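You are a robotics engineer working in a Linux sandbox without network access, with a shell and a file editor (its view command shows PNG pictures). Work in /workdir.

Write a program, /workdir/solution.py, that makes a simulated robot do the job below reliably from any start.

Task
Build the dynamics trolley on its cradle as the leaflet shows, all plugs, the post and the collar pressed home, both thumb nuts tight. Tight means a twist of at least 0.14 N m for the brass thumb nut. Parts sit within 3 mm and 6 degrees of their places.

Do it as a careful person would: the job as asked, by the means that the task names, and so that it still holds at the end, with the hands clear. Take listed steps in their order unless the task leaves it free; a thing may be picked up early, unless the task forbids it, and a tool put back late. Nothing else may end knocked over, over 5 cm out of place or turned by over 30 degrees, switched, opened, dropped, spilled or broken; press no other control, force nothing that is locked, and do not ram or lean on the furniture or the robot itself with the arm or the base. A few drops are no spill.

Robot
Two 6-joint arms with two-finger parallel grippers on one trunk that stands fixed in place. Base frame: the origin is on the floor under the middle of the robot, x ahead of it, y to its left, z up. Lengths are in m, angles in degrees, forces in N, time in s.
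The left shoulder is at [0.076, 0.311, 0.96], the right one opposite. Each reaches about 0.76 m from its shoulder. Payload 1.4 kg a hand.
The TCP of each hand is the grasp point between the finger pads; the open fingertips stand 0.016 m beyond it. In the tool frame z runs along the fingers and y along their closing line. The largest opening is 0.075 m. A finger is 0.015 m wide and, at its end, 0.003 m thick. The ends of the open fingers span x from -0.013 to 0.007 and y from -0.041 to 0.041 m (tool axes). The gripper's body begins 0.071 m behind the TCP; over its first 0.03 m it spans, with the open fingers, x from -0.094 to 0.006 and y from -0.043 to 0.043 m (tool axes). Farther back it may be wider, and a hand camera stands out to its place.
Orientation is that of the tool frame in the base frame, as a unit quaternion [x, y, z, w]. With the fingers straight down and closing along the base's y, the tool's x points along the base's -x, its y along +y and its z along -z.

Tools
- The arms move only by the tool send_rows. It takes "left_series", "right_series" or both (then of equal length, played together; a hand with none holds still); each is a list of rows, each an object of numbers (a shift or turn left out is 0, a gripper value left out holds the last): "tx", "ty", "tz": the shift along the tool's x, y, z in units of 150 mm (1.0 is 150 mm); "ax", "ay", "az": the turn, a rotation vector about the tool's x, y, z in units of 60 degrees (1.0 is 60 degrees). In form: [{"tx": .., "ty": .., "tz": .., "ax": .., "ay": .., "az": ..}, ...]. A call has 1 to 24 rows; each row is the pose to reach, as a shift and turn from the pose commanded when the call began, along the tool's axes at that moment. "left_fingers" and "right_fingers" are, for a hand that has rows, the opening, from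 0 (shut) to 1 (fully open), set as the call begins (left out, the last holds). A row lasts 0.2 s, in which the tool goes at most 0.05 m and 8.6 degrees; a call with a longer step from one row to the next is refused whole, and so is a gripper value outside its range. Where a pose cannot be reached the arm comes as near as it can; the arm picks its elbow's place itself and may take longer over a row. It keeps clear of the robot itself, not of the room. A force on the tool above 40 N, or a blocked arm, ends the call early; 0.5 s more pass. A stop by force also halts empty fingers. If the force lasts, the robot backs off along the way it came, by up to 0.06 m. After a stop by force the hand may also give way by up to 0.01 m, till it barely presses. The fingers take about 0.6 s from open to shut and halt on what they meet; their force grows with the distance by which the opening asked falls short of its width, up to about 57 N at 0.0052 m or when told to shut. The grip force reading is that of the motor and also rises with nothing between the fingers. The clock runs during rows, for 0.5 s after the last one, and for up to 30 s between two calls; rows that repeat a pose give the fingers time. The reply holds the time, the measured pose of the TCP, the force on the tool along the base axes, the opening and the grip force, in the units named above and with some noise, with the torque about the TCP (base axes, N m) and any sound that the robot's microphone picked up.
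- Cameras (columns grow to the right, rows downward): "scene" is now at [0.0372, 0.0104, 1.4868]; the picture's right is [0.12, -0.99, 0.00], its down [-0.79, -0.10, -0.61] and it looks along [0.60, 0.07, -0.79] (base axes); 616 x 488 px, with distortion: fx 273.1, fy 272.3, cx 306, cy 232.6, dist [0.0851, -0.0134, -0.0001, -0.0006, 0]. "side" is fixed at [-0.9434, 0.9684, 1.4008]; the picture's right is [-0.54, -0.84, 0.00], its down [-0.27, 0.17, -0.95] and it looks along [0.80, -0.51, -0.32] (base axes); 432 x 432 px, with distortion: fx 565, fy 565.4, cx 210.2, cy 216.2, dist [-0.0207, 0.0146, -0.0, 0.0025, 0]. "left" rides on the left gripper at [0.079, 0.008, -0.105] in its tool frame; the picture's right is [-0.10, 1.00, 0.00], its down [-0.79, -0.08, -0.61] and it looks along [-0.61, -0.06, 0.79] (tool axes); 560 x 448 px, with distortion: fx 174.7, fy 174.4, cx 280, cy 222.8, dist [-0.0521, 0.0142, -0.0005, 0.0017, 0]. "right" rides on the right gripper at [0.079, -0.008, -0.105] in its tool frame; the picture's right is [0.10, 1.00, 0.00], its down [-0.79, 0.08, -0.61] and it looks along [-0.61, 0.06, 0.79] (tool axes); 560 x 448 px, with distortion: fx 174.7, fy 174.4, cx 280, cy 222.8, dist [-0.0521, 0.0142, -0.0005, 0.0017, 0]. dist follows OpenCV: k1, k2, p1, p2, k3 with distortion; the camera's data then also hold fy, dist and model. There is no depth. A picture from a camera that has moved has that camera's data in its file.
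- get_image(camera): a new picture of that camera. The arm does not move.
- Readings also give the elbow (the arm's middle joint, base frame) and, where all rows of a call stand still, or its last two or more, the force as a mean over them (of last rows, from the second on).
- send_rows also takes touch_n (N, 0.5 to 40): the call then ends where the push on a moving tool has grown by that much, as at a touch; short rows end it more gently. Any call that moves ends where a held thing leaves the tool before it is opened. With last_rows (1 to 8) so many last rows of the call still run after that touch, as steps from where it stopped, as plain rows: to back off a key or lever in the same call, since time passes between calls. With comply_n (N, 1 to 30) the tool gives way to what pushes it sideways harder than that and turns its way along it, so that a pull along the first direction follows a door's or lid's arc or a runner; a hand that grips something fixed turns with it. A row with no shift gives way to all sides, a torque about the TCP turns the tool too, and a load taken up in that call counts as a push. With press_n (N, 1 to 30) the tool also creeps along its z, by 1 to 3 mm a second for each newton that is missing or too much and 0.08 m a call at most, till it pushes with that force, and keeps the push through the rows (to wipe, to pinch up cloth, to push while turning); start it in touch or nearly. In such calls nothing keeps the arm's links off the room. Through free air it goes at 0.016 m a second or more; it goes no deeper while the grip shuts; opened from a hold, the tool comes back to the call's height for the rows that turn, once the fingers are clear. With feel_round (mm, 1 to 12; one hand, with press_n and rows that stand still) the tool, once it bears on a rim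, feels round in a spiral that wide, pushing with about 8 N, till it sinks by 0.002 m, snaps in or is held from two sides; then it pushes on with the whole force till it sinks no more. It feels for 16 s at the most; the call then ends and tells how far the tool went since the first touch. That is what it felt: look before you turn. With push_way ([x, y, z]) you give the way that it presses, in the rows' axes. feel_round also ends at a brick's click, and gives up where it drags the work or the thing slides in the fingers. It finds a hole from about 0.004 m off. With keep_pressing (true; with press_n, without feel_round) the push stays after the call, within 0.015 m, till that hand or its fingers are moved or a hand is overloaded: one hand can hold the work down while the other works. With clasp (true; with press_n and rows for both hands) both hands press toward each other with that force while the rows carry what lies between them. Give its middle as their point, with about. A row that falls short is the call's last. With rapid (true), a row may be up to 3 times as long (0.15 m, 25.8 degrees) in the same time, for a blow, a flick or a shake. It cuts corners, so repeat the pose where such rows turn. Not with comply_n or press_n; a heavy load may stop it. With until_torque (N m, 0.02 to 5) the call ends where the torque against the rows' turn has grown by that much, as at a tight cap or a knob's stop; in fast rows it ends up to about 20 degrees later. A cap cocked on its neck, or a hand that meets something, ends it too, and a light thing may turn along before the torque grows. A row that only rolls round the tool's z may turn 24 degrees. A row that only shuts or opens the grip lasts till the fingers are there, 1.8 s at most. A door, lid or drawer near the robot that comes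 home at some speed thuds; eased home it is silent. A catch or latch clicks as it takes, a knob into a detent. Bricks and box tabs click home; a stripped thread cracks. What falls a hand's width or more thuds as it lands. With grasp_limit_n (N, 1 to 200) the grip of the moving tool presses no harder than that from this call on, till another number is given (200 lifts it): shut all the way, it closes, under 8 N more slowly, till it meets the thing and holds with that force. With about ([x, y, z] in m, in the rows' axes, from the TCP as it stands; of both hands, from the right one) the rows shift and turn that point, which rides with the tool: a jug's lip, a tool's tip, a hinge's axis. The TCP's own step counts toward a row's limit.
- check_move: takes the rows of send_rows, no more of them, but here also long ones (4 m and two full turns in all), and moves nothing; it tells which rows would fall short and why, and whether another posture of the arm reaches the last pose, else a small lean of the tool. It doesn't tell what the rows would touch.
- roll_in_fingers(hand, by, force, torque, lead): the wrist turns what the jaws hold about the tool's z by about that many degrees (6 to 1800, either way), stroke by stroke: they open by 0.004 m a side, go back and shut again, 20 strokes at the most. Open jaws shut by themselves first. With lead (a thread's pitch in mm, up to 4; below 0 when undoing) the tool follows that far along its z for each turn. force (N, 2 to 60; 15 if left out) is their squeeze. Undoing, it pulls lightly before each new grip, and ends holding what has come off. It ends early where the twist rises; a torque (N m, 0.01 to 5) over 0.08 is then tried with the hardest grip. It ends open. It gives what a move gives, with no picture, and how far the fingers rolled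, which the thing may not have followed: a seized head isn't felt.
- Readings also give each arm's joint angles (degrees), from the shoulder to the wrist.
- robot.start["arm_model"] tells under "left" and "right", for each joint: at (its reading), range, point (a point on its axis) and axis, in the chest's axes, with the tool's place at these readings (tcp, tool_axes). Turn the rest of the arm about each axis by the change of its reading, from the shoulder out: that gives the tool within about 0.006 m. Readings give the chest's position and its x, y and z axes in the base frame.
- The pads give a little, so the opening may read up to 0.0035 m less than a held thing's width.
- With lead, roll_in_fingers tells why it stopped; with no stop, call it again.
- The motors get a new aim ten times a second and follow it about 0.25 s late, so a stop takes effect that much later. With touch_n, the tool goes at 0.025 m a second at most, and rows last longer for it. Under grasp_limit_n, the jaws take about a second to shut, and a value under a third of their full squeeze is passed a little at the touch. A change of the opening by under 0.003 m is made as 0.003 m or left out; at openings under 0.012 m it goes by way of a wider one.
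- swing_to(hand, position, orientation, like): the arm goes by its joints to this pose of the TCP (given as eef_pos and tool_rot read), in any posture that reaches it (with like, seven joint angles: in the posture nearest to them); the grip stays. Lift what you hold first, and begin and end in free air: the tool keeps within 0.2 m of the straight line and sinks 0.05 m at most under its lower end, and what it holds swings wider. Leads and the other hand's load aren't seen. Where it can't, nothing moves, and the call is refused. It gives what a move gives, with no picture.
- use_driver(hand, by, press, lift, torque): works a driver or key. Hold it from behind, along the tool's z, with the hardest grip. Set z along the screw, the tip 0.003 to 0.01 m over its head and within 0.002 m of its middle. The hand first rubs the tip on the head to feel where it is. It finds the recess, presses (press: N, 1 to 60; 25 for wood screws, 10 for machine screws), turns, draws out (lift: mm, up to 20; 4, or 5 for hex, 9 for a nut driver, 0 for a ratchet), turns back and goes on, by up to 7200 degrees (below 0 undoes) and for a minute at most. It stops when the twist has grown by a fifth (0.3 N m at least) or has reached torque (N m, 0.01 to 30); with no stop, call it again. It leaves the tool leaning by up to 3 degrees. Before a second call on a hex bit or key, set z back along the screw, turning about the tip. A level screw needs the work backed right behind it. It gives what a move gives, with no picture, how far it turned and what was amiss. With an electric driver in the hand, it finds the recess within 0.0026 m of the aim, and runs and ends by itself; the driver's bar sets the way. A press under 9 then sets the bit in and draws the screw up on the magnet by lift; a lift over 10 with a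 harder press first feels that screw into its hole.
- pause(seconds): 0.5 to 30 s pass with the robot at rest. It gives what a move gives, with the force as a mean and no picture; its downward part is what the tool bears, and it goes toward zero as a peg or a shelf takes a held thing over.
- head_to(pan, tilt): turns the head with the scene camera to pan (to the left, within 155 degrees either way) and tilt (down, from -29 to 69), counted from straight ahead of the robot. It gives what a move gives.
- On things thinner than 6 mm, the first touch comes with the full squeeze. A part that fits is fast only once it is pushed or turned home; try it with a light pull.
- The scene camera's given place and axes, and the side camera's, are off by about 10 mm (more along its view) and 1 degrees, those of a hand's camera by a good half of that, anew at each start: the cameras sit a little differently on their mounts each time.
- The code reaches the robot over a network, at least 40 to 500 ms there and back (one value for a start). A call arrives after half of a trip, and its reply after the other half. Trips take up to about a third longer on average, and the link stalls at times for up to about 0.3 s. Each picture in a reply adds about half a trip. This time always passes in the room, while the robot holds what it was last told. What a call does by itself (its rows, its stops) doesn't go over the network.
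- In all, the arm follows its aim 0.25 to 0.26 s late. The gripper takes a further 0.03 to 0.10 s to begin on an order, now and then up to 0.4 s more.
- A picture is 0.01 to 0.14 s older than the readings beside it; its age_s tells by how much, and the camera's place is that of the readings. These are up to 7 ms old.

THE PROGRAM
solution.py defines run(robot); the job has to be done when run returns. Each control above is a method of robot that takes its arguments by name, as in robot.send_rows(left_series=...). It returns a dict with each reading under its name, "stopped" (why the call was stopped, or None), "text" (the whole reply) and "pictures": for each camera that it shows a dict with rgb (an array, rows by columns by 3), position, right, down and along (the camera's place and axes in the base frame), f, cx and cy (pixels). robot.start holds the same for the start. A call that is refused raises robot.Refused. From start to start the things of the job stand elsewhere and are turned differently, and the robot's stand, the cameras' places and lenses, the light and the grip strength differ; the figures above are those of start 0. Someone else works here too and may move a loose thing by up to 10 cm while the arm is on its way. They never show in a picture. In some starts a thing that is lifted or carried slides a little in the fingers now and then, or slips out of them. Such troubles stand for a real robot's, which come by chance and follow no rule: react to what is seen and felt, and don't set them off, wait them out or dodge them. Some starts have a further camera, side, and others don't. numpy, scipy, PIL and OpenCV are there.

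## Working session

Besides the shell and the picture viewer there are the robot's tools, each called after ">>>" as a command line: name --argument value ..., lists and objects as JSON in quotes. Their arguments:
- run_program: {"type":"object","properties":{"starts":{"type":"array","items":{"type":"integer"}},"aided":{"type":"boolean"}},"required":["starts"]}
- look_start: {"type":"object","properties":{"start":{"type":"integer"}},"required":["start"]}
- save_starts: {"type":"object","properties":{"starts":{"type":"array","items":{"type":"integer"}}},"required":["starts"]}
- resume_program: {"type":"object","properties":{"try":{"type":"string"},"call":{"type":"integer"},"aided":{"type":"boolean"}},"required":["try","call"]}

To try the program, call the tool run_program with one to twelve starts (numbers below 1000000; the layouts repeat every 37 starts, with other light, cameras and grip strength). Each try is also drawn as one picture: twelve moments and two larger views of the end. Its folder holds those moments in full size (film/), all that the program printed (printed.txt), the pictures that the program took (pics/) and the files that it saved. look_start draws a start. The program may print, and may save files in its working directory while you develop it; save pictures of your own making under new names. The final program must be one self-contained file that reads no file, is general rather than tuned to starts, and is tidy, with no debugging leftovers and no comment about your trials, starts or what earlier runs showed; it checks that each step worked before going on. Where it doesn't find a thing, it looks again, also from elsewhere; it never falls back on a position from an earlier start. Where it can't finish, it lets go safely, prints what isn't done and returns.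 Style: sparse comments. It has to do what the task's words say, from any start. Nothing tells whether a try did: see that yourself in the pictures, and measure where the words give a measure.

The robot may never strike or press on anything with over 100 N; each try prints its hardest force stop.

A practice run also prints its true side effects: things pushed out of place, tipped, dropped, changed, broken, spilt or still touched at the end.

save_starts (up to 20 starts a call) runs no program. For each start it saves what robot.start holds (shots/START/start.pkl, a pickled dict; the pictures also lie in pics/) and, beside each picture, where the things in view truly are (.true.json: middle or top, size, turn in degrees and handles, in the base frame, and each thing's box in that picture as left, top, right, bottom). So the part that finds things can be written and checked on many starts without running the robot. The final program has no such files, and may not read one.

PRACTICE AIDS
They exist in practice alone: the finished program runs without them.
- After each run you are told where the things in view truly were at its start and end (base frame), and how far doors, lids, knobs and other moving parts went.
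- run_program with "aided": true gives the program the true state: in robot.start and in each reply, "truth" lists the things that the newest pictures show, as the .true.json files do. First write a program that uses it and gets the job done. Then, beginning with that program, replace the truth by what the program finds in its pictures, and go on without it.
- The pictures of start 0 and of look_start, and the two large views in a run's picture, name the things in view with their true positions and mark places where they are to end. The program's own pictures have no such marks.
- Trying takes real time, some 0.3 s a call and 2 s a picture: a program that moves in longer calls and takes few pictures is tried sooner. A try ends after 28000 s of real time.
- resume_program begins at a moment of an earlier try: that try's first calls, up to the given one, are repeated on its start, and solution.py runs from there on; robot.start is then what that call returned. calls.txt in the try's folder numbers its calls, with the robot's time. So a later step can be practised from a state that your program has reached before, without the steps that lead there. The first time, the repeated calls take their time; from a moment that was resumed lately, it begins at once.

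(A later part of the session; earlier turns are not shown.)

```bash
cd /workdir && cat src/l_run.py && sed -n 1,330p src/j_build.py
```

```text
class Builder(Turner):
    """Works through the leaflet and deals with what goes wrong."""

    ATTEMPTS = 9

    def __init__(self, robot):
        super().__init__(robot)
        self.todo = list(STEPS)

    def pick_up(self, part, whim):
        """Takes a part in hand; returns the grips that bring it to its seat."""
        if part.kind.thin and part.parent is self.knob.parent:
            self.draw_near(part, whim)
        _, grips = self.plan(part, None, whim)
        if grips is None:
            raise Trouble(f'no grip brings the {part.name} to its place')
        self.grasp(part, grips[0])
        return grips

    def pass_card(self, card, whim):
        """Passes the card from hand to hand till it can be set in, with a good look before each step."""
        for _ in range(5):
            self.examine(card)
            _, grips = self.plan(card, self.grip_on(card), whim)
            if grips is None:
                break
            if len(grips) > 1:
                self.hand_over(card, grips[1])
            if len(grips) < 3:
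                return
        raise Trouble('no grip brings the card to its place')

    def bring(self, part, attempt):
        """Takes a part from wherever it is to its seat; returns the hands that have it in view."""
        whim, grips = 0.5 * min(attempt, 3), None
        if self.holder(part) and not part.kind.thin:
            if attempt % 3 != 2:
                _, grips = self.plan(part, self.grip_on(part), whim)
            if grips is None:
                self.set_down(part)
        if part.snapped or part.stuck:
            return []
        if not self.holder(part):
            if attempt or not part.found:
                eye = self.refind(part)
                if self.is_home(part) or part.kind.pressed and self.is_started(part) and attempt % 3 != 2:
                    return [eye]
            grips = self.pick_up(part, whim)
        if part.kind.thin and (grips is None or len(grips) > 1):
            self.pass_card(part, whim)
        else:
            for grip in grips[1:]:
                self.hand_over(part, grip)
            if attempt and part.kind.plug:
                self.examine(part)
        eyes = self.insert(part)
        self.release(part)
        return eyes

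    def come_to_rest(self, hand):
        part = hand.held
        if part and part.parent is not hand:
            hand.held = None
        elif part and not self.grips_something(hand):
            hand.held = None
            self.lose(part, hand.pose[:3, 3])
        self.relax(hand)
        if not hand.synced:
            self.swing(hand, hand.q + hand.bias)

    def get_clear(self, hand):
        other, part = self.other(hand), hand.held
        if not part and other.held and norm(hand.pose[:3, 3] - other.pose[:3, 3]) < 150:
            self.back_off(hand, other.held)
        elif part and (part.snapped or part.stuck or part.kind.pressed and self.is_started(part)):
            self.release(part)
        elif self.clearance(hand, [hand.q], 10)[0] < 10:
            if part:
                self.draw_out(part)
                self.slide(hand, at(z=part.travel + 10) @ hand.pose, 6, free=False)
            else:
                self.let_go(hand)

    def withdraw(self):
        """Gets both hands into free air, whatever they were doing."""
        loaded_first = sorted(self.hands, key=lambda hand: -norm(hand.aim - hand.q))
        empty_first = sorted(self.hands, key=lambda hand: hand.held is not None)
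        for action, hands in ((self.come_to_rest, loaded_first), (self.get_clear, empty_first)):
            for hand in hands:
                with contextlib.suppress(Trouble):
                    action(hand)

    def persist(self, what, action):
        """Calls an action with the number of the attempt till it works."""
        for attempt in range(self.ATTEMPTS):
            try:
                if attempt:
                    self.withdraw()
                return action(attempt)
            except FAULTS as trouble:
                print(f'{what.capitalize()}, attempt {attempt + 1}: {trouble}.')
        raise Trouble(f'{what} failed')

    def lean(self, card):
        """Lets the card go in a little aslant, as its slot allows, if the arms are too short to hold it upright there."""
        poses, widths, costs, *_ = card.kind.grips
        for degrees, hand in itertools.product((0, 1.5, -1.5, 3, -3, 4.5, -4.5), self.hands):
            stand = Stand(self, hand, card, card.carrier.pose @ card.place @ turn(EX, degrees), poses, widths, card.travel + 18, 1)
            stand.costs[stand.room < 4] = np.inf
            if len(stand.choice(costs, 6)) == 6:
                card.place = card.place @ turn(EX, degrees)
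                return

    def mount(self, name, carrier, place, travel):
        part = self.current = min((p for p in self.parts if p.name == name and not p.seated), key=lambda p: not p.found)
        part.carrier, part.place, part.travel = next(b for b in self.things if b.name == carrier), place, travel

        if part.kind.thin:
            self.lean(part)

        def fit(attempt):
            eyes = self.bring(part, attempt) if not part.seated else []
            if not part.seated:
                self.confirm(part, eyes, attempt > 2)
            for eye in eyes[1:]:
                self.travel(eye, eye.home)

        self.persist(f'fitting the {name}', fit)
        if name == 'nut':
            self.persist('tightening the nut', lambda attempt: self.tighten(part))
        if name == 'clip':
            # A plug can snap in a little aslant, which would show on the card.
            self.persist('pressing the clip flat', lambda attempt: attempt > 1 or self.poke(part, attempt))

    def build(self):
        self.persist('looking round', lambda attempt: self.survey())
        while self.todo:
            self.mount(*self.todo[0])
            del self.todo[0]
        self.persist('putting the board back', self.put_back)
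        self.persist('parking the hands', lambda attempt: self.park())

    def give_up(self):
        """Lays down what is held and takes the hands away, as far as that can be done."""
        def lay_down():
            for part in filter(self.holder, self.parts):
                self.set_down(part)

        for action in (self.withdraw, lay_down, self.put_back, self.park):
            try:
                action()
            except FAULTS as trouble:
                print(f'While clearing away: {trouble}.')


def run(robot):
    builder = Builder(robot)
    try:
        builder.build()
    except Trouble as trouble:
        builder.give_up()
        print(f'Stopped: {trouble}. Not done:', ', '.join(name for name, *_ in builder.todo) or 'parking the hands')
    else:
        print('The trolley is built.')
class Handler(Planner):
    """Picks parts up, passes them on and lays them down."""

    def holder(self, part):
        return part.parent if part.parent in self.hands else None

    def grip_on(self, part):
        hand = part.parent
        return Grip(hand, inv(part.local), hand.width)

    def way_out(self, hand, tool, width):
        """An opening, and the direction in which the open fingers get clear most freely."""
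        options, back = [], -tool[:3, 2]
        inward = unit((hand.chain.points[0] - tool[:3, 3]) * (1, 1, 0))
        for play, way in itertools.product((PLAY, PLAY + 4, PLAY + 10), unit(np.array([EZ, EZ + back, back, back + 0.6 * inward]))):
            opening = min(max(width + play, 13), 75)
            tools = np.array([at(*way * d) @ tool for d in range(0, 46, 5)])
            gaps = self.gaps(tools, hand_points(hand.name, opening), 7)
            options.append((gaps.min() + 0.5 * gaps.mean() + 0.3 * min(hand.room(tools).min(), 8), opening, way))
        return max(options, key=lambda option: option[0])[1:]

    def let_go(self, hand):
        hand.held = None
        opening, way = self.way_out(hand, hand.pose, max(hand.width, hand.opening - PLAY))
        self.relax(hand, opening)
        self.slide(hand, at(*way * 40) @ hand.pose, 8)

    def back_off(self, hand, part):
        """Leaves a part to the other hand."""
        hand.held = None
        self.relax(hand, max(hand.width + PLAY, hand.opening, 13))
        self.slide(hand, hand.pose @ at(z=-35 - stand_off(part, Grip(hand, inv(part.pose) @ hand.pose, 0))), 8)

    def shut(self, hand, part, width, squeeze):
        self.relax(hand, 0, grasp_limit_n=squeeze)
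        hand.width, hand.emptied = width, False
        for _ in range(3):
            if hand.opening > width + 1:
                self.relax(hand)
        if not self.grips_something(hand) or hand.opening > width + 2:
            part.missed.append(part.middle)
            raise Trouble(f'the {hand.name} fingers missed the {part.name}')

    @staticmethod
    def grips_something(hand):
        return hand.opening > hand.width - 4.5 and not (hand.emptied and hand.opening < 3)

    def advance(self, part, grip, way, distance):
        """Lines the open fingers up with a part, and goes along the way to that distance from the grip."""
        hand, tool, slack = grip.hand, part.pose @ grip.pose, 2.5 if distance else 1.2
        near = at(*way * ((hand.pose - tool)[:3, 3] @ way)) @ tool
        self.settle(hand, near, apply(near, (0, 0, 12)), spread((slack, slack, 2 * slack), 1.25 * slack), 3)
        self.slide(hand, at(*way * distance) @ tool, 6, free=False)

    def close_on(self, part, grip, way):
        hand, tool = grip.hand, part.pose @ grip.pose
        self.advance(part, grip, way, 0)
        for slack in (spread((0.9, 0.9, 0.8), 1.5), spread(2.2, 3.5)):
            if self.settle(hand, tool, apply(tool, (0, 0, 12)), slack, 4) * slack[0] > 2.2:
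                self.relax(hand)
            if np.abs((tool - hand.pose) @ (0, 0, 12, 1)).max() < 3.4 and angle(tool, hand.pose) < 6:
                break
        else:
            raise Trouble(f'the {hand.name} fingers do not get to the {part.name}')
        self.shut(hand, part, grip.width, 200)
        hand.held = part

    def approach(self, part, grip):
        """Brings the open fingers close to a part that stands still and makes sure that it is there; returns their way out."""
        hand, tool = grip.hand, part.pose @ grip.pose
        opening, way = self.way_out(hand, tool, grip.width)
        near = min(stand_off(part, grip, way @ tool[:3, :3]), 38)
        self.travel(hand, at(*way * (near + 25)) @ tool, opening)
        score = self.look(hand, *self.surroundings(part), part).get(part, 0)
        if score >= part.kind.shows:
            self.advance(part, grip, way, near)
            if self.look(hand, *self.surroundings(part), part).get(part, score) > score - 0.45:
                return way
        raise Trouble(f'the {part.name} is not where it was')

    def grasp(self, part, grip):
        self.close_on(part, grip, self.approach(part, grip))
        part.loosen(spread((0.4, 0.4, 0.1), (0.3, 0.3, 1)))
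        self.look(grip.hand, *self.surroundings(part), part)
        part.attach(grip.hand)
        part.loosen(spread(0.25, 0.7))
        self.draw_out(part)
        self.slide(grip.hand, at(z=32) @ grip.hand.pose, 6, free=False)
        part.loosen(spread((0.5, 0.1, 0.5), (0.3, 1.5, 0.3)), grip.hand.pose)

    def draw_out(self, part):
        """Lifts a plug that was pressed in vain by a little. If it holds back or the trolley comes along, it is set down again."""
        hand, start, seat = self.holder(part), self.holder(part).pose, part.carrier.pose @ part.place
        if not part.forced or norm((part.pose - seat)[:3, 3]) > 25:
            return
        self.slide(hand, at(z=part.travel + 6) @ start, 4, free=False)
        saved = self.belief.save()
        self.chassis.loosen(spread((2, 2, 5), (3, 3, 1)))
        self.look(hand, *self.family(self.cradle))
        dragged = (part.carrier.pose @ part.place - seat)[2, 3] > 4
        self.belief.restore(saved)
        part.forced = part.stuck = dragged or (hand.pose - start)[2, 3] < 0.5 * (part.travel + 6)
        if part.stuck:
            self.slide(hand, start, 4, free=False)
            self.chassis.loosen(spread((1.5, 1.5, 1), (0.7, 0.7, 1)))
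            raise Trouble(f'the {part.name} is stuck')

    def shift_board(self, way, whim):
        """Slides the emptied board over the table by the stand in its middle."""
        knob, board = self.knob, self.knob.parent
        hand, (poses, widths, costs, *_) = self.nearest_hands(knob.middle)[0], knob.kind.grips
        stand = Stand(self, hand, knob, knob.pose, poses, widths, 24, 1)
        stand.costs[hand.room(at(*way) @ stand.tools) < 8] = np.inf
        chosen = stand.choice(costs + whim * self.belief.random.random(len(costs)), 1)
        if not chosen:
            raise Trouble('no hand can shift the board')
        grip = Grip(hand, inv(knob.pose) @ stand.best(chosen[0])[1], widths[chosen[0]])
        self.close_on(knob, grip, self.approach(knob, grip))
        start, lead = hand.pose, 0
        try:
            for _ in range(4):
                self.slide(hand, at(*way + lead) @ start, 6, free=False)
                short = (way - (hand.pose - start)[:3, 3]) * (1, 1, 0)
                if norm(short) < 8:
                    break
                lead = np.clip(lead + short, -40, 40)
            self.relax(hand)
        finally:
            moved = (hand.pose - start)[:3, 3] * (1, 1, 0)
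            board.put(self.table, at(*moved) @ board.local, spread((6, 6, 0.2), (0.05, 0.05, 5)))
        self.let_go(hand)
        self.look_over(hand, board)

    def draw_near(self, card, whim):
        """Draws the card's board closer if the arms are too short to take the card by its faces."""
        poses, widths, *_ = card.kind.grips
        middle, inward = card.parent.pose[:3, 3], -card.parent.pose[:3, 1]
        pulls = [pull for pull in range(20, 140, 10) if (middle + pull * inward)[0] > max(self.table.shape.low[0, 0] + 45, 355)]

        def room(pull):
            stands = [Stand(self, hand, card, at(*pull * inward) @ card.pose, poses, widths, 32, 1) for hand in self.hands]
            return max(stand.room[stand.costs < np.inf].max(initial=0) for stand in stands)

        if pulls and room(0) < 22:
            self.shift_board(next((pull for pull in pulls if room(pull - 8) > 28), pulls[-1]) * inward, whim)

    def put_back(self, attempt=0):
        """Returns the board to where it stood, if it has been drawn closer."""
        board = self.knob.parent

        def way():
            return (self.cradle.pose @ board.place - board.pose)[:3, 3] * (1, 1, 0)

        if board.place is None:
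            return
        if norm(way()) > 15:
            self.shift_board(way(), 0.5 * attempt)
        if norm(way()) > 22:
            raise Trouble('the board is not back in its place')

    def study(self, eyes, part, *others, trust=1):
        """Looks at a held part and at other things, and follows the part if it has slid in the fingers."""
        hand = self.holder(part)
        if not self.grips_something(hand):
            raise Trouble(f'the {part.name} slipped out')
        for eye in eyes:
            self.look(eye, *(body for body in others if body is not eye))
        swings = (0.4, 0.5, 0.7) if part.kind.pressed else (0.4, 1.5, 4)
        guesses = [(part.local, spread((shift, 0.1, shift), (0.2, swing, 0.2))) for shift, swing in zip((0.15, 2, 5), swings)]
        if part.kind.shows > 0:
            guesses += [(at(z=10) @ turn(EY, a) @ at(z=-10) @ part.local, spread((4, 0.1, 4), (0.2, 10, 0.2))) for a in (-20, 20, -45, 45)]
        if self.locate(part, eyes, guesses, hand.pose, trust) < 0.15 and len(eyes) > 1 and hand.opening < 3:
            hand.emptied = True
            raise Trouble(f'the {part.name} does not show in the fingers')

    @staticmethod
    def widest(part, grip):
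        """How far the fingers may open to take a part from the other hand."""
        openings = np.clip(grip.width + PLAY + np.array([9, 6, 3, 0]), 13, 75)
        tools = part.pose @ grip.pose @ np.array([[at(z=-z)] for z in range(0, 41, 8)])
        points = apply(tools, hand_points(grip.hand.name, openings))
        gaps = np.min([body.shape.distance(apply(inv(body.pose), points), 4) for body in (part, part.parent)], (0, 1, 3))
        return openings[np.argmax(gaps > gaps[-1] - 0.2)]

    def hand_over(self, part, grip):
        giver, taker = self.holder(part), grip.hand
        pose = self.meeting(part, self.grip_on(part), grip)
        if pose is None:
            raise Trouble(f'the hands cannot meet at the {part.name}')
        near, opening = stand_off(part, grip), self.widest(part, grip)
        waiting = grip.pose @ at(z=-25 - near)
        self.travel(giver, pose @ inv(part.local))
        if self.route(taker, taker.joints(pose @ waiting)) is None:
            self.travel(taker, pose @ waiting, opening)
            self.travel(giver, pose @ inv(part.local), shoo=False)
        self.travel(taker, part.pose @ waiting, opening, shoo=False)
        self.study([giver, taker], part, *self.on_table(), *self.hands)
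        if self.hands_gap(self.grip_on(part), grip) < 1:
            raise Trouble(f'the {part.name} has slid in the fingers')
        self.advance(part, grip, -taker.pose[:3, 2], near)
        self.study([giver, taker], part, *self.on_table(), *self.hands)
        self.close_on(part, grip, -taker.pose[:3, 2])
        part.loosen(spread(0.3, 1))
        self.look(giver, part)
        self.look(taker, part)
        part.attach(taker)
        self.back_off(giver, part)
        part.loosen(spread(0.3, 1))
        self.study([taker, giver], part)

    def set_down(self, part):
        """Lays a held part on a free spot of the table."""
        hand, kind = self.holder(part), part.kind
        near = self.table.shape.low[0, 0] + 70
        spots = np.array([(near + x, y, TABLE) for x in range(0, 150, 20) for y in range(-240, 241, 30)], float)
        free = self.gaps(np.eye(4), spots[:, None] + 12 * EZ, 150, [self.table]) - kind.shape.radius
        spots = spots[np.argsort(-np.minimum(free, 40) - 0.03 * hand.side * spots[:, 1])[:8]]
        rests = [rest @ same for rest in resting_poses(kind) for same in kind.same]
        hanging = turn(EY, 180) @ part.local
        rests.append(at(*-apply(hanging, kind.shape.centre) * (1, 1, 0)) @ hanging)
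        points, options = np.vstack([self.load_points(hand), hand_points(hand.name, hand.opening + PLAY)]), []
        for rest in rests:
            tool = rest @ inv(part.local)
            tool = at(z=0.5 - apply(tool, points)[:, 2].min()) @ tool
            drop = apply(tool @ part.local, kind.shape.corners)[:, 2].min()
            tools = np.array([at(*spot) @ turn(EZ, yaw) @ tool for spot in spots for yaw in range(0, 360, 20)])
            room = np.minimum(hand.room(tools), hand.room(at(z=40) @ tools))
            rolls = kind.round and abs(rest[2, 2]) < 0.5
            costs = 0.3 * drop + tool[2, 2] + 3 * (rest is rests[-1]) + 2 * rolls - 0.03 * np.minimum(room, 25)
            options += [(cost, T) for cost, T in zip(costs[room > 6], tools[room > 6])]
        for _, tool in sorted(options, key=lambda option: option[0])[:300]:
            if self.gaps(tool, points, 12, [self.table]) >= 12:
                self.travel(hand, at(z=35) @ tool)
                self.slide(hand, tool, 5, free=False)
                part.attach(self.table)
                return self.let_go(hand)
        raise Trouble(f'there is no room to lay the {part.name} down')


class Fitter(Handler):
    """Sets held parts into their seats."""

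    # In N: down, aside and outward.
    PUSHES = ((11, 0, 0), (15, 0, 0), (15, 3, 0), (15, -3, 0), (19, 0, 0), (19, 4, 0), (19, -4, 0), (19, 0, 4), (19, 0, -4),
              (22, 0, 0), (22, 4, 0), (22, -4, 0), (25, 0, 0), (28, 0, 0))

    def watch(self, hand, part, tool, around):
        """Takes the free hand's camera to where it sees a part, held with that tool pose, from another side; returns that hand."""
        other, point = self.other(hand), apply(tool @ part.local, part.shape.centre)
        self.send(other, [other.aim], 13)
        tools, sights, lengths = self.viewpoints(other, point, 130, 0.03)
        own = unit(point - (tool @ hand.mount)[:3, 3])
        merits = norm(np.cross(sights, own)) * norm(sights[:, :2]) ** 0.5 / lengths
        if part.kind.thin:
            merits *= (sights @ tool[:3, 1]) ** 2
        points = apply(tools, np.vstack([hand_points(other.name, other.opening, False), (-44, 0, -150), (-44, 0, -200)]))
        merits *= (other.side * (points[..., 1] - point[1])).min(1) > -45
        for q in (hand.q, hand.joints(tool)):
            merits *= hand.shape.distance(apply(inv(hand.pose_at(q)), points), 25).min(1) >= 25
            merits *= norm(points[:, :, None] - hand.spheres(q)[8:]).min((1, 2)) > 70
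        bodies, found = self.bodies(), []
        wanted = [bodies.index(b) for b in around + [part]]
        for k in np.argsort(-merits)[:min(np.count_nonzero(merits), 300)]:
            q = other.joints(tools[k])
            if (all(norm(sights[k] - sights[j]) > 0.15 for _, j in found)
                    and all(self.arms_gap(other, q, p, 22) >= 22 for p in (hand.q, hand.joints(tool)))
                    and self.clearance(other, [q], 20)[0] >= 20):
                scene = [(b.shape, tools[k] if b is other else b.pose) for b in bodies]
                outline = Outline(other.picture, tools[k] @ other.camera.local, scene, wanted)
                mine = outline.body == wanted[-1]
                near = ~mine & (norm(outline.points - point) < 60)
                found.append((merits[k] * np.sqrt(mine.sum() * near.sum()) * lengths[k] ** 0.5, k))
                if len(found) == 10:
                    break
        for _, k in sorted(found, reverse=True):
            path = self.route(other, other.joints(tools[k]), 0)
            if path:
                self.follow(other, path)
                return [other]
        return []

    def examine(self, part):
        """Shows a held part to the other hand's camera in free air, since it may have slid or swung between the pads."""
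        hand = self.holder(part)
        spot = at(max(self.cradle.pose[0, 3] - 150, 330), 40 * hand.side, 950)
        tools = np.array([spot @ turn(EY, 180 - pitch) for pitch in range(0, 61, 15)])
        tool = tools[hand.room(tools).argmax()]
        self.travel(hand, tool)
        eyes = [hand] + self.watch(hand, part, tool, [hand])
        for eye in eyes:
            self.look(eye, *self.on_table(), self.other(eye))
        before, fits = self.belief.save(), []
        for swing in range(-75, 76, 15) if part.kind.thin else (-10, 0, 10):
            self.belief.restore(before)
            guess = at(z=10) @ turn(EY, swing) @ at(z=-10) @ part.local, spread((3, 0.1, 3), (0.2, 7, 0.2))
            fits.append((self.locate(part, eyes, [guess], hand.pose) - 0.001 * abs(swing), self.belief.save()))
        self.belief.restore(max(fits, key=lambda fit: fit[0])[1])
        self.study(eyes, part)

    def offset(self, part):
        """The part's shift off its seat along the world's axes, and its angle to it."""
        seats = part.carrier.pose @ part.place @ part.kind.same
        seat = seats[np.argmax((seats[:, :3, :3] * part.pose[:3, :3]).sum((1, 2)))]
        turned = rotvec(seat[:3, :3].T @ part.pose[:3, :3])
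        return part.pose[:3, 3] - seat[:3, 3], np.degrees(norm(turned[:2] if part.kind.round else turned))

    def height(self, part):
        return self.offset(part)[0][2]

    def lengthwise(self, part):
        return abs(self.offset(part)[0] @ part.carrier.pose[:3, 0])

    def is_started(self, part):
        shift, degrees = self.offset(part)
        return norm(shift[:2]) < 5 and degrees < 20 and shift[2] < part.travel - 2.3

    def is_home(self, part):
        shift, degrees = self.offset(part)
        if part.kind.thin and self.lengthwise(part) > 2.3:
            return False
        return norm(shift[:2]) < 4 and degrees < 6 and shift[2] < (1.5 if part.kind.pressed else 3)

    def release(self, part):
        hand = self.holder(part)
        part.attach(part.carrier)
        self.let_go(hand)

    def insert(self, part):
        """Carries a held part to its seat and works it in; returns the hands that have it in view."""
        hand, grip = self.holder(part), self.grip_on(part)
```

```bash
cd /workdir && sed -n 330,620p src/j_build.py
```

```text
        hand, grip = self.holder(part), self.grip_on(part)
        stand = Stand(self, hand, part, part.carrier.pose @ part.place, grip.pose[None], np.array([grip.width]), part.travel + 10, 1, True)
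        cost, tool = stand.best(0)
        if cost == np.inf:
            raise Trouble(f'the {part.name} cannot be set in with this grip')
        part.place = inv(part.carrier.pose) @ tool @ part.local
        self.travel(hand, at(z=part.travel + 17) @ tool)
        eyes = [hand] + self.watch(hand, part, tool, self.family(part.carrier))
        self.study(eyes, part, *self.family(self.cradle))
        for _ in (self.tip_in if part.kind.corner.any() else self.peck)(part, eyes):
            if self.has_entered(part):
                if part.kind.pressed:
                    return self.press_home(part)
                if self.lower_home(part):
                    if part.kind.thin:
                        self.centre(part, eyes)
                    return eyes
            self.lift_off(part)
        raise Trouble(f'the {part.name} does not go in')

    def feelers(self, part, way=(0, 0)):
        """Joint moves that take a held part 1 mm up, to the side and along, each of which can be made while it rests on something."""
        J, joints = self.holder(part).jacobian((part.carrier.pose @ part.place)[:3, 3]), np.eye(6)
        up = joints[1] / J[2, 1]
        options = [(joints[j] - up * J[2, j]) * sign for j in (2, 3) for sign in BOTH]
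        along = max((move for move in options if J[:2] @ move @ way >= 0),
                    key=lambda move: norm(J[:2] @ move) / (abs(move[1]) * (1 if move[1] * up[1] < 0 else 4) + 0.1))
        moves = np.array([up, joints[0] / norm(J[:2, 0]), along / norm(J[:2] @ along)])
        return moves, moves[1:] @ J[:2].T

    def sink(self, part, height):
        """Brings a held part to a height with the shoulder alone, which does not go astray at a touch."""
        hand = self.holder(part)
        change = self.feelers(part)[0][0] * (height - self.height(part))
        self.follow(hand, [hand.q + change / 2, hand.q + change], free=False)

    def lift_off(self, part):
        hand = self.holder(part)
        if self.height(part) < part.travel - 7:
            self.slide(hand, at(z=part.travel - self.height(part)) @ hand.pose, 4, free=False)
        self.sink(part, part.travel + 7 + 4 * part.kind.corner.any())
        part.loosen(spread((0.2, 0.05, 0.2), (0.1, 0.5, 0.1)), hand.pose)

    def hovering(self, part, askew):
        """The tool's pose from which the shoulder alone lowers a part to its seat, or askew to it."""
        hand, up = self.holder(part), self.feelers(part)[0][0]
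        touching = at(z=part.travel) @ part.carrier.pose @ part.place @ askew @ inv(part.local)
        return hand.pose_at(hand.nearest(touching) + (6 + 2 * part.kind.corner.any()) * up)

    def line_up(self, part, eyes, trust, askew=np.eye(4)):
        self.slide(self.holder(part), self.hovering(part, askew), 5, free=False)
        self.study(eyes, part, *self.family(self.cradle), trust=trust)

    def lower(self, part, askew=np.eye(4)):
        hand, tool = self.holder(part), self.hovering(part, askew)
        if norm((tool - hand.pose)[:3, 3]) > 4:
            self.slide(hand, tool, 5, free=False)
        self.settle(hand, tool, (tool @ part.local)[:3, 3], spread((0.55, 0.55, 1.8), 1.0), 6)
        self.sink(part, part.travel - 4.5)

    def peck(self, part, eyes):
        """Lowers a part at one place after another, the likeliest first, sweeps it sideways there and yields."""
        hand = self.holder(part)
        outward = unit((part.pose[:3, 3] - hand.chain.points[0]) * (1, 1, 0))
        axes = np.array([outward, np.cross(EZ, outward)])
        places = np.stack(np.mgrid[-9:9.1:0.25, -9:9.1:0.25], -1)
        # The part may have slid along the pads unseen.
        closing = axes @ unit(hand.pose[:3, 1] * (1, 1, 0))
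        part.tries += 1
        odds = fresh = bell(norm(places) / min(0.7 + 0.8 * part.tries, 3.5)) + 0.06 * bell(places @ closing / 1.3) * bell(norm(places) / 4.5)

        def swept(place):
            radial, sideways = np.moveaxis(places - place, -1, 0)
            return 0.8 * bell(radial / part.kind.play) * bell((sideways / 3) ** 3)

        seen = part.local
        for k in range(12):
            if k % 4 == 0:
                self.line_up(part, eyes, k == 0)
                odds, seen = fresh if norm((part.local - seen)[:3, 3]) > 2 else odds, part.local
            best = places.reshape(-1, 2)[cv2.filter2D(odds, -1, swept(0), borderType=cv2.BORDER_CONSTANT).argmax()]
            part.local = at(*-best @ axes @ hand.pose[:3, :3]) @ seen
            self.lower(part)
            odds = odds * (1 - swept(best + (outward @ self.offset(part)[0], 0)))
            self.sweep(part)
            yield
            part.local = seen

    def has_dropped(self, part):
        return self.height(part) < part.travel - (5 if part.kind.pressed else 3.5)

    def sweep(self, part, span=5.5):
        """Bears lightly on a part and draws it to both sides with the first joint alone, till it drops or is held."""
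        hand, (moves, ways) = self.holder(part), self.feelers(part)
        bearing = self.push_aim(hand, -0.8 * EZ, part.pose[:3, 3])

        def draw_to(lead):
            aim = bearing + (lead - start) * moves[1]
            self.send(hand, [(hand.aim + aim) / 2, aim])
            return ways[0] @ self.offset(part)[0][:2]

        start = place = ways[0] @ self.offset(part)[0][:2]
        last = 0
        for way in BOTH:
            lead = place + 2.5 * way
            while span - way * place > 0.4 and abs(lead - place) < 14 and not self.has_dropped(part):
                lead += way * np.clip(span - way * place, 1.2, 2.5)
                place, last = draw_to(lead), way
        if last:
            draw_to(place - 6 * last)

    def square_up(self, block):
        """Takes in that a block lies flat against the pads."""
        side = block.local[:3, np.abs(block.local[1, :3]).argmax()]
        tilt = np.cross(side * np.sign(side[1]), EY)
        A = twist_map(block.local) @ self.belief.between(block, block.parent)
        self.belief.learn(A[3::2], tilt[::2], np.radians([0.15, 0.15]))

    def tip_in(self, part, eyes):
        """Lowers a block with one corner low, draws it along till the walls stop that corner and yields, time after time."""
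        seat, along = part.carrier.pose @ part.place, self.feelers(part)[1][1]
        ahead = np.copysign(1, along @ seat[:2, :2])
        for k, yaw in enumerate((0, 1.2, -1.2, 0, 2.4, -2.4, 3.6, -3.6)):
            askew = at(*-2.2 * ahead) @ turn(EZ, yaw) @ part.kind.rocked(*ahead)
            self.line_up(part, eyes, k < 2, askew)
            self.square_up(part)
            self.lower(part, askew)
            self.zigzag(part, along, 6.5 + k // 3)
            yield

    def zigzag(self, part, along, span, strokes=8):
        hand, (moves, ways) = self.holder(part), self.feelers(part, along)
        start, drag, lag = ways[1] @ self.offset(part)[0][:2], 3.0, 0.0
        for k in range(1, strokes + 1):
            if self.height(part) < part.travel - 4.5:
                break
            way = (-1) ** k
            goal = np.array([2.8 * way, start + span * k / strokes])
            gap = goal - ways @ self.offset(part)[0][:2]
            change = np.array([-5, gap[0] + way * drag, max(gap[1] + lag, 0)]) @ moves
            self.send(hand, [hand.q + hand.bias + change + np.sign(change) * hand.friction(hand.q)] * 2)
            gap = goal - ways @ self.offset(part)[0][:2]
            drag, lag = np.clip(drag + 0.6 * way * gap[0], 0, 12), np.clip(lag + 0.6 * gap[1], -2, 8)

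    def gauge(self, part):
        """The height of a held part over its seat, from a picture, since a load bends the arm beyond its readings.

        It is infinite if the part is beside the seat."""
        hand, saved = self.holder(part), self.belief.save()
        hand.loosen()
        self.look(hand, *self.family(self.cradle))
        shift = self.offset(part)[0]
        self.belief.restore(saved)
        aside = shift @ part.carrier.pose[:3, part.kind.thin:2]
        return shift[2] if norm(aside) < 4 + 2 * part.kind.corner.any() else np.inf

    def has_entered(self, part):
        if part.kind.pressed or self.height(part) > part.travel - 4.5:
            self.push(self.holder(part), -(6 if part.kind.pressed else 2.5) * EZ, part.pose[:3, 3])
        return self.height(part) < part.travel - 2 and self.gauge(part) < part.travel - 2.3

    def slide_home(self, part):
        self.slide(self.holder(part), at(z=-1) @ part.carrier.pose @ part.place @ inv(part.local), 4, free=False)

    def lower_home(self, part):
        """Takes a loose part that has entered down to its seat; returns whether it got there."""
        hand = self.holder(part)
        for again in (False, True):
            self.slide_home(part)
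            if again:
                self.sweep(part)
            self.push(hand, -3 * EZ, part.pose[:3, 3])
            if self.gauge(part) < part.kind.falls + 0.5:
                self.relax(hand)
                return True
        return False

    def centre(self, card, eyes):
        """Shifts the card along its slot till it stands in the middle."""
        hand = self.holder(card)
        for _ in range(5):
            self.study(eyes, card, *self.family(self.cradle))
            if self.lengthwise(card) < 1.2:
                break
            tool = at(z=3) @ card.carrier.pose @ card.place @ inv(card.local)
            self.slide(hand, tool, 4, free=False)
            self.settle(hand, tool, (tool @ card.local)[:3, 3], spread((0.6, 0.6, 2), 2), 3)

    def press_home(self, part):
        hand = self.holder(part)
        other = self.other(hand)
        if self.height(part) > 7:
            self.slide_home(part)
        if np.abs(other.q - other.home).max() > 0.1:
            self.travel(other, other.home, shoo=False)
        # A block would swing in the fingers under a harder push, and is left to the fingertips.
        self.press(hand, part, part.pose[:3, 3], self.PUSHES if part.kind.round else self.PUSHES[:4])
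        if not part.snapped:
            part.loosen(spread((0.7, 0.2, 1.5), (0.3, 2, 0.3)), hand.pose)
            self.study([hand], part, *self.family(self.cradle))
            if not self.is_started(part):
                self.draw_out(part)
                raise Trouble(f'the {part.name} has come out of its seat')
        return [hand]

    def press(self, hand, part, point, pushes):
        """Pushes down on a part, ever harder, till it snaps home. Rocking frees it if it is wedged."""
        outward = unit((point - hand.chain.points[0]) * (1, 1, 0))

        def is_borne(force):
            # The arm counts as blocked when its aim lies too deep; a push that leans outward needs less depth.
            aim = self.push_aim(hand, force, point)
            depth = unstep(inv(hand.chain.pose(hand.q)) @ hand.chain.pose(aim))
            return norm(depth[:3]) < 215 and np.degrees(norm(depth[3:])) < 35 and hand.chain.room(aim, 19) > 1

        part.forced = True
        with contextlib.suppress(Trouble):
            for size, aside, out in pushes:
                forces = [(out + size * slant) * outward + aside * np.cross(EZ, outward) - size * EZ for slant in (0, 0.12, 0.25, -0.15)]
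                force = next(filter(is_borne, forces), None)
                if force is None or part.snapped and size > 11 or norm(hand.force) > 35:
                    break
                self.push(hand, force, point)
        for size in (1.5, 0):
            self.push(hand, -size * EZ, point)

    def poke(self, part, choice):
        """Presses a part that stands in its seat home with the fingertips."""
        top = (part.carrier.pose @ part.place)[:3, 3] + part.kind.shape.high[:, 2].max() * EZ
        opening, options = part.kind.poke, []
        leans = np.array([turn(EZ, yaw) @ turn(EY, 180 - lean) for yaw in range(0, 360, 15) for lean in range(-60, 61, 10)])
        ends = apply(leans, TIPS)
        lowest = np.where(np.abs(ends[:, :1, 2] - ends[:, 1:, 2]) < 1, ends.mean(1), ends[np.arange(len(ends)), ends[..., 2].argmin(1)])
        leans[:, :3, 3] = top - lowest
        for hand in self.hands:
            room = np.minimum(hand.room(leans), hand.room(at(z=30) @ leans))
            tools, room = leans[room > 0], room[room > 0]
            if len(tools):
                gaps = self.gaps(tools, hand_points(hand.name, opening), 5, [part])
                costs = 2 * tools[:, 2, 2] - 0.05 * np.minimum(room, 20) - 0.2 * gaps + 0.002 * norm(top - hand.chain.points[0])
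                costs += 0.1 * np.abs(hand.joints(tools)[:, 5]) + 0.5 * choice * self.belief.random.random(len(costs))
                options += [(cost, hand, T) for cost, T in zip(costs[gaps > 1.5], tools[gaps > 1.5])]
        if not options:
            raise Trouble(f'no fingertip gets at the {part.name}')
        _, hand, tool = min(options, key=lambda option: option[0])
        self.travel(hand, at(z=self.height(part) + 30) @ tool, 25)
        self.look(hand, *self.family(self.cradle))
        top_now = apply(part.pose, part.kind.shape.high[:, 2].max() * EZ)
        if not part.kind.round:
            top_now[:2] += np.clip(top - top_now, -3, 3)[:2]
        tool, point = at(*top_now - top) @ tool, apply(inv(tool), top)
        up = np.eye(6)[1] / hand.jacobian(top_now)[2, 1]
        ready = hand.pose_at(hand.nearest(tool) + 6 * up)
        self.slide(hand, ready, 6, opening=opening)
        self.settle(hand, ready, apply(ready, point), spread((0.8, 0.8, 2), 2.5), 4)
        self.follow(hand, [hand.q - 5 * up, hand.q - 10 * up], free=False)
        self.press(hand, part, apply(hand.pose, point), self.PUSHES)
        self.slide(hand, at(z=35) @ hand.pose, 8, free=False)
        self.relax(hand, 25)
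        return hand

    def review(self, part, eyes):
        """Looks how a part has come to rest at its seat; returns how well it shows."""
        self.chassis.loosen(spread((0.3, 0.3, 0.05), (0.05, 0.05, 0.2)))
        for eye in eyes:
            self.look(eye, *self.surroundings(part))
        guesses = [(part.local, spread((0.7, 0.7, 1.5), 2)), (part.place, spread(0.5, 1)), (part.local, spread(4, 8))]
        return self.locate(part, eyes, guesses[:3 if part.kind.shows > 0 else 2])

    def confirm(self, part, eyes, by_sight):
        """Sees that a part which has been let go is home, and presses it again if it has not snapped.

        With by_sight, a push fit counts as home without a snap if it looks so."""
        stuck, part.stuck = part.stuck, False
        score = 1 if part.snapped or not eyes else self.review(part, eyes)
        for choice in range(3):
            if stuck and not self.is_started(part):
                part.put(part.carrier, at(z=part.travel / 2) @ part.place, spread(1, 1))
            if part.kind.pressed and not part.snapped and self.is_started(part):
                hand = self.poke(part, choice)
                score = 1 if part.snapped else self.review(part, [hand])
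        if part.kind.pressed:
            home = part.snapped or by_sight and self.is_home(part) and score > part.kind.shows
        elif part.kind.thin:
            home = self.is_home(part) and score > 0.3
        else:
            home = self.is_home(part) or score < 0.3
        if not home:
            raise Trouble(f'the {part.name} is not home')
        part.put(part.carrier, part.place, spread(0.4, 0.5))
        part.seated = True
```

```bash
cd /workdir && cat src/b_models.py && cat dev/rp.py dev/go.py dev/lg.sh
```

```text
GREY, WOOD, PLATE, BROWN = (140, 140, 129), (164, 129, 86), (60, 60, 60), (112, 76, 46)
BLUE, WHITE, RED, GREEN = (33, 58, 106), (212, 208, 202), (168, 45, 36), (50, 107, 62)
YELLOW, BRASS, BLACK, IRON = (185, 146, 40), (145, 113, 45), (40, 39, 41), (66, 65, 70)
STEEL, ALLOY, FINGER, WALL = (160, 157, 155), (150, 148, 152), (66, 63, 62), (220, 215, 210)
BOTH = (-1, 1)
TABLE = 740.0


def pins(*places):
    return [rod(2, place, span, 2, (124, 123, 121), tip, shade=0.12, glint=0.75)
            for place in places for span, tip in (((-7, 0), 2), ((-7, -10), 0.7))]


def room_shapes(x, y):
    """The table top and what stands around it, for a cradle at x, y."""
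    top = box((x - 243, x + 555), (y - 733, y + 800), (-30, 0), GREY, drawn=False)
    others = [box((-400, 163), 420, (600, 885), (70, 68, 70), drawn=False),
              box((-500, 2500), 2500, (-10, 0), (80, 80, 82), drawn=False),
              box((x + 560, x + 570), 2500, (0, 2500), WALL, drawn=False),
              box((-500, 1300), (y - 745, y - 733), (0, 2500), WALL, drawn=False),
              box((-500, 1300), (2000, 2010), (0, 2500), WALL, drawn=False),
              Solid([(x + d, y + s * 270, TABLE + z) for d, z in ((165, 0), (330, 0), (230, 260), (330, 260)) for s in BOTH],
                    (215, 208, 195), drawn=False),
              box((x + 25, x + 285), (y + 495, y + 780), (TABLE, TABLE + 50), None)]
    return Shape(top), Shape(*others)


def cradle_shape():
    solids = [box(147.7, 58.5, (0, 15.5), PLATE), box(130, 24.6, (15.5, 35.1), BROWN)]
    for s in BOTH:
        solids.append(box((s * 130.5, s * 138.7), 24.6, (15.5, 39.2), BROWN))
        solids += [box((s * 37.5, s * 52.6), (t * 29.5, t * 36.5), (15.5, 39.2), BROWN) for t in BOTH]
    return Shape(*solids)


def chassis_shape():
    solids = [box(130, 29, (35.1, 38.8), BLUE)]
    for s, end, shade in ((-1, WHITE, (85, 82, 76)), (1, RED, (75, 12, 12))):
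        solids += [box((s * 110, s * 130), 29, (38.8, 50.7), end), box(84.6, (s * 24.1, s * 29), (38.8, 50.7), BLUE),
                   rod(2, (s * 52, 0), (38.8, 65), 8, BLUE), rod(2, (s * 52, 0), (65, 82.7), 3, STEEL),
                   box((s * 31, s * 33.3), 17.8, (38.8, 47), BLUE, drawn=False)]
        for t in BOTH:
            x, wall = s * 88 + t * 12.5, (t * 24.1, t * 29)
            solids += [box((x - 7.2, x + 7.2), 8.6, (38.8, 49.2), BLUE), hole(x, 0, 49.2, 2.7, (8, 13, 26)),
                       hole(s * 120, t * 9, 50.7, 2.7, shade), box((s * 91.4, s * 110), wall, (38.8, 50.7), BLUE),
                       box((s * 84.6, s * 91.4), wall, (38.8, 43.7), (185, 182, 176)),
                       box((s * 13, s * 31), (t * 15.6, t * 17.8), (38.8, 47), BLUE, drawn=False)]
    return Shape(*solids)


@functools.lru_cache(64)
def hand_shape(hand, opening):
    """The gripper in its tool frame, with its camera and wrist."""
    levels = [(16, 5.8, -4.7, -0.25, 2.4), (6, 6.2, -15.6, -0.05, 3.9), (-4, 5, -23.7, 0.2, 6.5),
              (-16, 6.5, -35.4, 1.1, 8.6), (-30, 6, -47, 1.7, 15), (-50, 6.5, -80, 2, 28)]
    side = 7.8 if hand == 'left' else -7.8
    solids = [box((-94, 7), 44, (-102, -57), None), rod(2, (-44, 0), (-205, -102), 33, None),
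              box((-12, 74), (side - 5, side + 5), (-120, -109), None),
              box((73, 100), (side - 13, side + 13), (-129, -106), None)]
    for s in BOTH:
        rings = [[(x, s * (opening / 2 + y), z) for x, y in ((front, face), (front, out), (back, face), (back, 0.4 * face + 0.6 * out))]
                 for z, front, back, face, out in levels]
        solids += [Solid(rings[k] + rings[k + 1], FINGER, drawn=k < 4) for k in range(5)]
        solids.append(box((-92, 7), (s * (opening / 2 + 2), s * (opening / 2 + 29)), (-70, -50), None))
    return Shape(*solids)


@functools.lru_cache(None)
def hand_skin(hand, fine):
    """Points on the shut gripper, and the side to which each goes as it opens."""
    shape = hand_shape(hand, 20)
    frame, fingers = Shape(*shape.solids[:4]), Shape(*shape.solids[4:])
    if fine:
        tips, rest = fingers.skin(2.5), fingers.skin(6)
        points = [frame.skin(11), tips[tips[:, 2] > -6], rest[rest[:, 2] <= -6]]
    else:
        corners = np.unique(fingers.corners, axis=0)
        points = [Shape(shape.solids[0], shape.solids[3]).corners, corners[np.isin(corners[:, 2], (16, 6, -16, -50))]]
    side = np.r_[np.zeros(len(points[0])), np.sign(np.vstack(points[1:])[:, 1])][:, None] * EY
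    return np.vstack(points) - 10 * side, side


def hand_points(hand, opening, fine=True):
    points, side = hand_skin(hand, fine)
    return points + side * np.asarray(opening)[..., None, None] / 2


class Kind:
    """A sort of part. holds: (pose, half sizes, axes along which the fingers may close).

    turns: how many turns about z leave it unchanged. weight is in N. shows: the least score that it has in a picture.
    corner: the slopes along x and y with which it is lowered. poke: the opening of fingers that press on its top.
    falls: the height over its seat from which it slides home by itself. play: how far off its seat it still goes in.
    row: half the span of a plug's pins along x and y. spared: further room that the fingers keep out of.
    """

    def __init__(self, solids, holds, turns, pressed=False, play=0.6, weight=0.15, flips=False, shows=0.25,
                 corner=(0, 0), poke=0, falls=2, thin=False, row=np.inf, spared=()):
        self.shape, self.bulk = Shape(*solids), Shape(*solids, *spared)
        self.holds, self.pressed, self.play, self.weight, self.falls = holds, pressed, play, weight, falls
        self.round, self.flips, self.shows, self.thin, self.row = turns > 2, flips, shows, thin, row
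        self.plug = pressed and not self.round
        self.same = np.array([turn(EZ, 360 * k / turns) @ turn(EX, 180 * f) for f in range(1 + flips) for k in range(turns)])
        self.colour, self.corner, self.poke = solids[0].colour, np.r_[corner, 0], poke

    def rocked(self, x, y):
        """The turn that takes the corner on those sides down."""
        return step(np.r_[0, 0, 0, np.cross(EZ, self.corner * (x, y, 0))])

    def grips(self):
        return make_grips(self)


def disc(radius, height, bore, colour, shade, **kw):
    solids = [rod(2, (0, 0), (0, height), radius, colour), hole(0, 0, height, bore, shade)]
    return Kind(solids, [(at(z=height / 2), (0, radius, height / 2), 'y')], 24, **kw)


def make_kinds():
    plug = pins((0, -9), (0, 9))
    block = [(at(0, y, 8.8), (8.7, 7.7, 8.8), 'x') for y in (-8, 8)] + [(at(z=8.8), (8.7, 15.7, 8.8), 'xy')]
    wheels = [rod(2, (0, 0), (-36.5, 36.5), 2.4, (135, 130, 128))]
    for s in BOTH:
        wheels += [rod(2, (0, 0), (s * 36.5, s * 43.8), 23, BLACK), rod(2, (0, 0), (s * 36.4, s * 43.9), 19.8, (190, 183, 172)),
                   rod(2, (0, 0), (s * 31, s * 36.5), 5, (180, 173, 162), drawn=False)]
    deck = [box(105, 27, (0, 6.2), ALLOY), rod(2, (0, 0), (6.2, 13.8), 12.8, BLACK), hole(0, 0, 13.8, 4, (12, 12, 12)),
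            box((-100, -80), 20, (6.2, 11), GREEN)]
    for s in BOTH:
        deck += [hole(s * 52, 0, 6.2, 3.3, (60, 55, 52)), hole(-90, s * 9, 11, 2.5, (18, 50, 25))]
    boss = [(turn(EZ, yaw) @ at(z=10), (12.8, 0, 3.8), 'x') for yaw in range(-60, 61, 15)]
    ring = rod(2, (-18, 0), (7.9, 10.1), 8, None)
    return {
        'wheel set': Kind(wheels, [(at(z=16.5), (0, 2.4, 8), 'y'), (at(z=40.1), (0, 23, 3.6), 'y'),
                                   (at(15, 0, 40.1), (7, 10, 3.7), 'z')], 24, weight=0.4, flips=True),
        'ballast': Kind([box(30, 15, (0, 20), IRON)], [(at(z=10), (30, 15, 10), 'xy')], 2, weight=2.6, corner=(0.05, 0.1)),
        'keeper': Kind([box(19.8, 8.6, (0, 14), YELLOW)] + pins((-12.5, 0), (12.5, 0)),
                       [(at(z=7), (19.8, 8.6, 7), 'xyz'), (at(11, 0, 7), (8.8, 8.6, 7), 'y')], 2, True, 0.75, row=(12.5, 0)),
        'tow eye': Kind([box(8.7, 15.7, (0, 17.6), WHITE, shade=0.3), ring] + plug, block, 1, True, 0.75, row=(0, 9),
                        spared=[rod(2, (-18, 0), (7, 11), 8.8, None)]),
        'buffer': Kind([box(8.7, 15.7, (0, 17.6), RED), rod(0, (0, 9), (8.7, 18), 3.8, STEEL),
                        rod(0, (0, 9), (18, 27.3), 7.8, BLACK)] + plug, block, 1, True, 0.75, row=(0, 9)),
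        'deck': Kind(deck, [(at(z=3.1), (15, 27, 3.1), 'y'), *boss], 1, weight=1.5),
        'nut': Kind([rod(2, (0, 0), (4, 14), 10.8, BRASS), rod(2, (0, 0), (0, 4), 7, BRASS), hole(0, 0, 14, 3.2, (45, 30, 10))],
                    [(at(z=9), (0, 10.5, 5), 'y')], 24),
        'post': Kind([rod(2, (0, 0), span, radius, (128, 124, 122), shiny=True) for span, radius in (((0, 46), 5.6), ((-13, 0), 3.8))],
                     [(at(z=30), (0, 5.6, 15), 'y')], 24, True, shows=-1),
        'brass mass': disc(24, 7, 6.5, BRASS, (110, 85, 55), weight=1, falls=10),
        'red mass': disc(24, 11, 6.5, RED, (80, 25, 20), weight=1, falls=10),
        'clip': Kind([box(9.6, 13.8, (0, 15.4), GREEN), box(14.8, 7, (12, 31.8), GREEN)] + plug,
                     [(at(z=23), (14.8, 7, 8.8), 'xy'), (at(z=7.5), (9.6, 13.8, 7.5), 'xy')], 2, True, 0.75, row=(0, 9)),
        'collar': disc(12, 14, 6.4, (52, 51, 54), (20, 18, 17), pressed=True, poke=15),
        'card': Kind([box(45, 1, (0, 25.8), BLACK)] + [box((s * 20.2, s * 45), 1, (25.8, 55), BLACK) for s in BOTH],
                     [(at(32.6, 0, 42), (12.4, 1, 13), 'y'), (at(z=19), (18, 1, 6.8), 'y')], 2, falls=8, thin=True),
        'stand': Kind([rod(2, (0, 0), span, radius, WOOD, drawn=False) for span, radius in (((0, 10), 12), ((10, 16), 4.7))],
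                      [(at(z=5), (0, 12, 5), 'y')], 24, shows=-1),
    }


ON_ITS_WHEELS = turn(EX, 90)
BOARD = box(125, 140, (0, 22), WOOD)
BOARDS = [
    ([box((s * 60, s * 85), (76, 124), (22, 32), WOOD, drawn=False) for s in BOTH]
     + [hole(83 + s * 12.5, y, 22, 3.3, (55, 38, 20)) for s in BOTH for y in (-105, -45)],
     [('deck', at(0, 100, 32)), ('ballast', at(-60, 35, 22)), ('wheel set', at(-76, -75, 45) @ ON_ITS_WHEELS),
      ('wheel set', at(2, -75, 45) @ ON_ITS_WHEELS), ('keeper', at(83, -45, 22)), ('keeper', at(83, -105, 22))]),
    ([box(30, (110 + s * 1.5, 110 + s * 9), (22, 34), (160, 120, 78)) for s in BOTH],
     [('card', at(0, 110, 22)), ('clip', at(-85, 45, 22)), ('tow eye', at(-5, 45, 22)), ('buffer', at(65, 45, 22)),
      ('brass mass', at(-80, -25, 32)), ('brass mass', at(0, -25, 32)), ('red mass', at(80, -25, 32)),
      ('nut', at(-85, -100, 22)), ('nut', at(-20, -100, 22)), ('collar', at(35, -100, 22)), ('post', at(85, -100, 22))]),
]
# The leaflet's steps: the part, what carries it, its place there, and its way from the first touch to that place.
STEPS = [
    ('wheel set', 'chassis', at(88, 0, 46.2) @ ON_ITS_WHEELS, 8), ('wheel set', 'chassis', at(-88, 0, 46.2) @ ON_ITS_WHEELS, 8),
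    ('ballast', 'chassis', at(0, 0, 38.8), 8),
    ('keeper', 'chassis', at(88, 0, 49.2), 10), ('keeper', 'chassis', at(-88, 0, 49.2), 10),
    ('tow eye', 'chassis', at(-120, 0, 50.7), 10), ('buffer', 'chassis', at(120, 0, 50.7), 10),
    ('deck', 'chassis', at(0, 0, 65), 17.7),
    ('nut', 'chassis', at(-52, 0, 77), 5.8), ('nut', 'chassis', at(52, 0, 77), 5.8),
    ('post', 'deck', at(0, 0, 13.8), 13),
    ('brass mass', 'deck', at(0, 0, 13.8), 46), ('brass mass', 'deck', at(0, 0, 20.8), 39), ('red mass', 'deck', at(0, 0, 27.8), 32),
    ('clip', 'deck', at(-90, 0, 11), 10), ('collar', 'deck', at(0, 0, 38.8), 21),
    ('card', 'clip', at(0, 0, 15.4), 16.4),
]
"""state(run, call): the builder as it was at that call of a dbg run (SRC must be that run's source)"""
from lib import *
import lib
Dev=talkative(TOP)
def state(run,until,hook=None,loud=False):
    d=f'/workdir/runs/{run}'; ns=[int(os.path.basename(f)[1:-4]) for f in glob.glob(d+'/s[0-9]*.pkl')]; n=max([k for k in ns if k<=until],default=0)
    r=Again(run,n,until); cwd=os.getcwd(); os.makedirs('/workdir/tmp/rp',exist_ok=True); os.chdir('/workdir/tmp/rp')
    with contextlib.redirect_stdout(sys.stdout if loud else open('log.txt','w')):
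        if n: c=load(f'{d}/s{n}.pkl',r); del c.todo[0]
        else: c=Dev(r)
        if hook: hook(c)
        try:
            if not n: c.persist('looking round',lambda a:c.survey())
            while c.todo: c.mount(*c.todo[0]); del c.todo[0]
            c.persist('putting the board back',c.put_back)
        except Again.Halt: pass
    os.chdir(cwd); return c
def wire(hand,items,centre,half=45,S=6):
    pic,cam=hand.picture,hand.camera.pose; u,v=pic.project(apply(inv(cam),centre)).astype(int)
    im=cv2.resize(np.clip(pic.rgb[v-half:v+half,u-half:u+half,::-1],0,255).astype(np.uint8),None,fx=S,fy=S,interpolation=cv2.INTER_CUBIC)
    for pts,col in items:
        for q in (pic.project(apply(inv(cam),pts))-(u-half,v-half)+.5)*S: cv2.circle(im,tuple(int(x) for x in q),1,col,-1)
    return cv2.rotate(im,cv2.ROTATE_180)
def circle(T,x,y,z,r): return apply(T,np.array([(x+r*np.cos(a),y+r*np.sin(a),z) for a in np.arange(0,6.28,.3)]))
"""python3 dev/go.py FIRST LAST [RUN CALL]: writes a dev solution.py"""
import sys,glob
a,b=sys.argv[1:3]
if len(sys.argv)>3:
    d=glob.glob(f'/workdir/runs/{sys.argv[3]}*')[0]
    init=f"r=Rec(robot,{sys.argv[4]}); c=load('{d}/s{sys.argv[4]}.pkl',r); refresh(c)"; first='pass'
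else: init='r=Rec(robot); c=Dev(r)'; first="c.persist('survey',lambda a:c.survey()); c.say('surveyed'); dump(c,f's{r.n}.pkl')"
open('/workdir/solution.py','w').write(f'''import sys; sys.path.insert(0,'/workdir/dev')
from lib import *
Dev=talkative(TOP)
def run(robot):
    {init}
    with quiet():
        try:
            {first}
            for k in range({a},{b}):
                c.mount(*STEPS[k]); c.say('DONE',k,STEPS[k][0]); dump(c,f's{{r.n}}.pkl')
            c.persist('board',c.put_back); c.park(); c.say('END')
        except Exception: traceback.print_exc(file=sys.stdout); dump(c,f'x{{r.n}}.pkl')
    r.save()
''')
#!/bin/bash
# lg.sh RUN FROM TO
awk -v a=$2 -v b=$3 '/^#/{n=substr($1,2)+0} n>=a&&n<=b' /workdir/runs/$1/log.txt | grep -v -E 'TEXT stops so far: [0-9]+ \[|^  File|^    ' | sed -E 's/^(#[0-9]+) [0-9]+s +/\1 /; s/ local  doubt.*//; s/ doubt.*//; s/the commanded pose is now the measured one//; s/-?\b0\.0([] ])/0\1/g' | cut -c1-170
```

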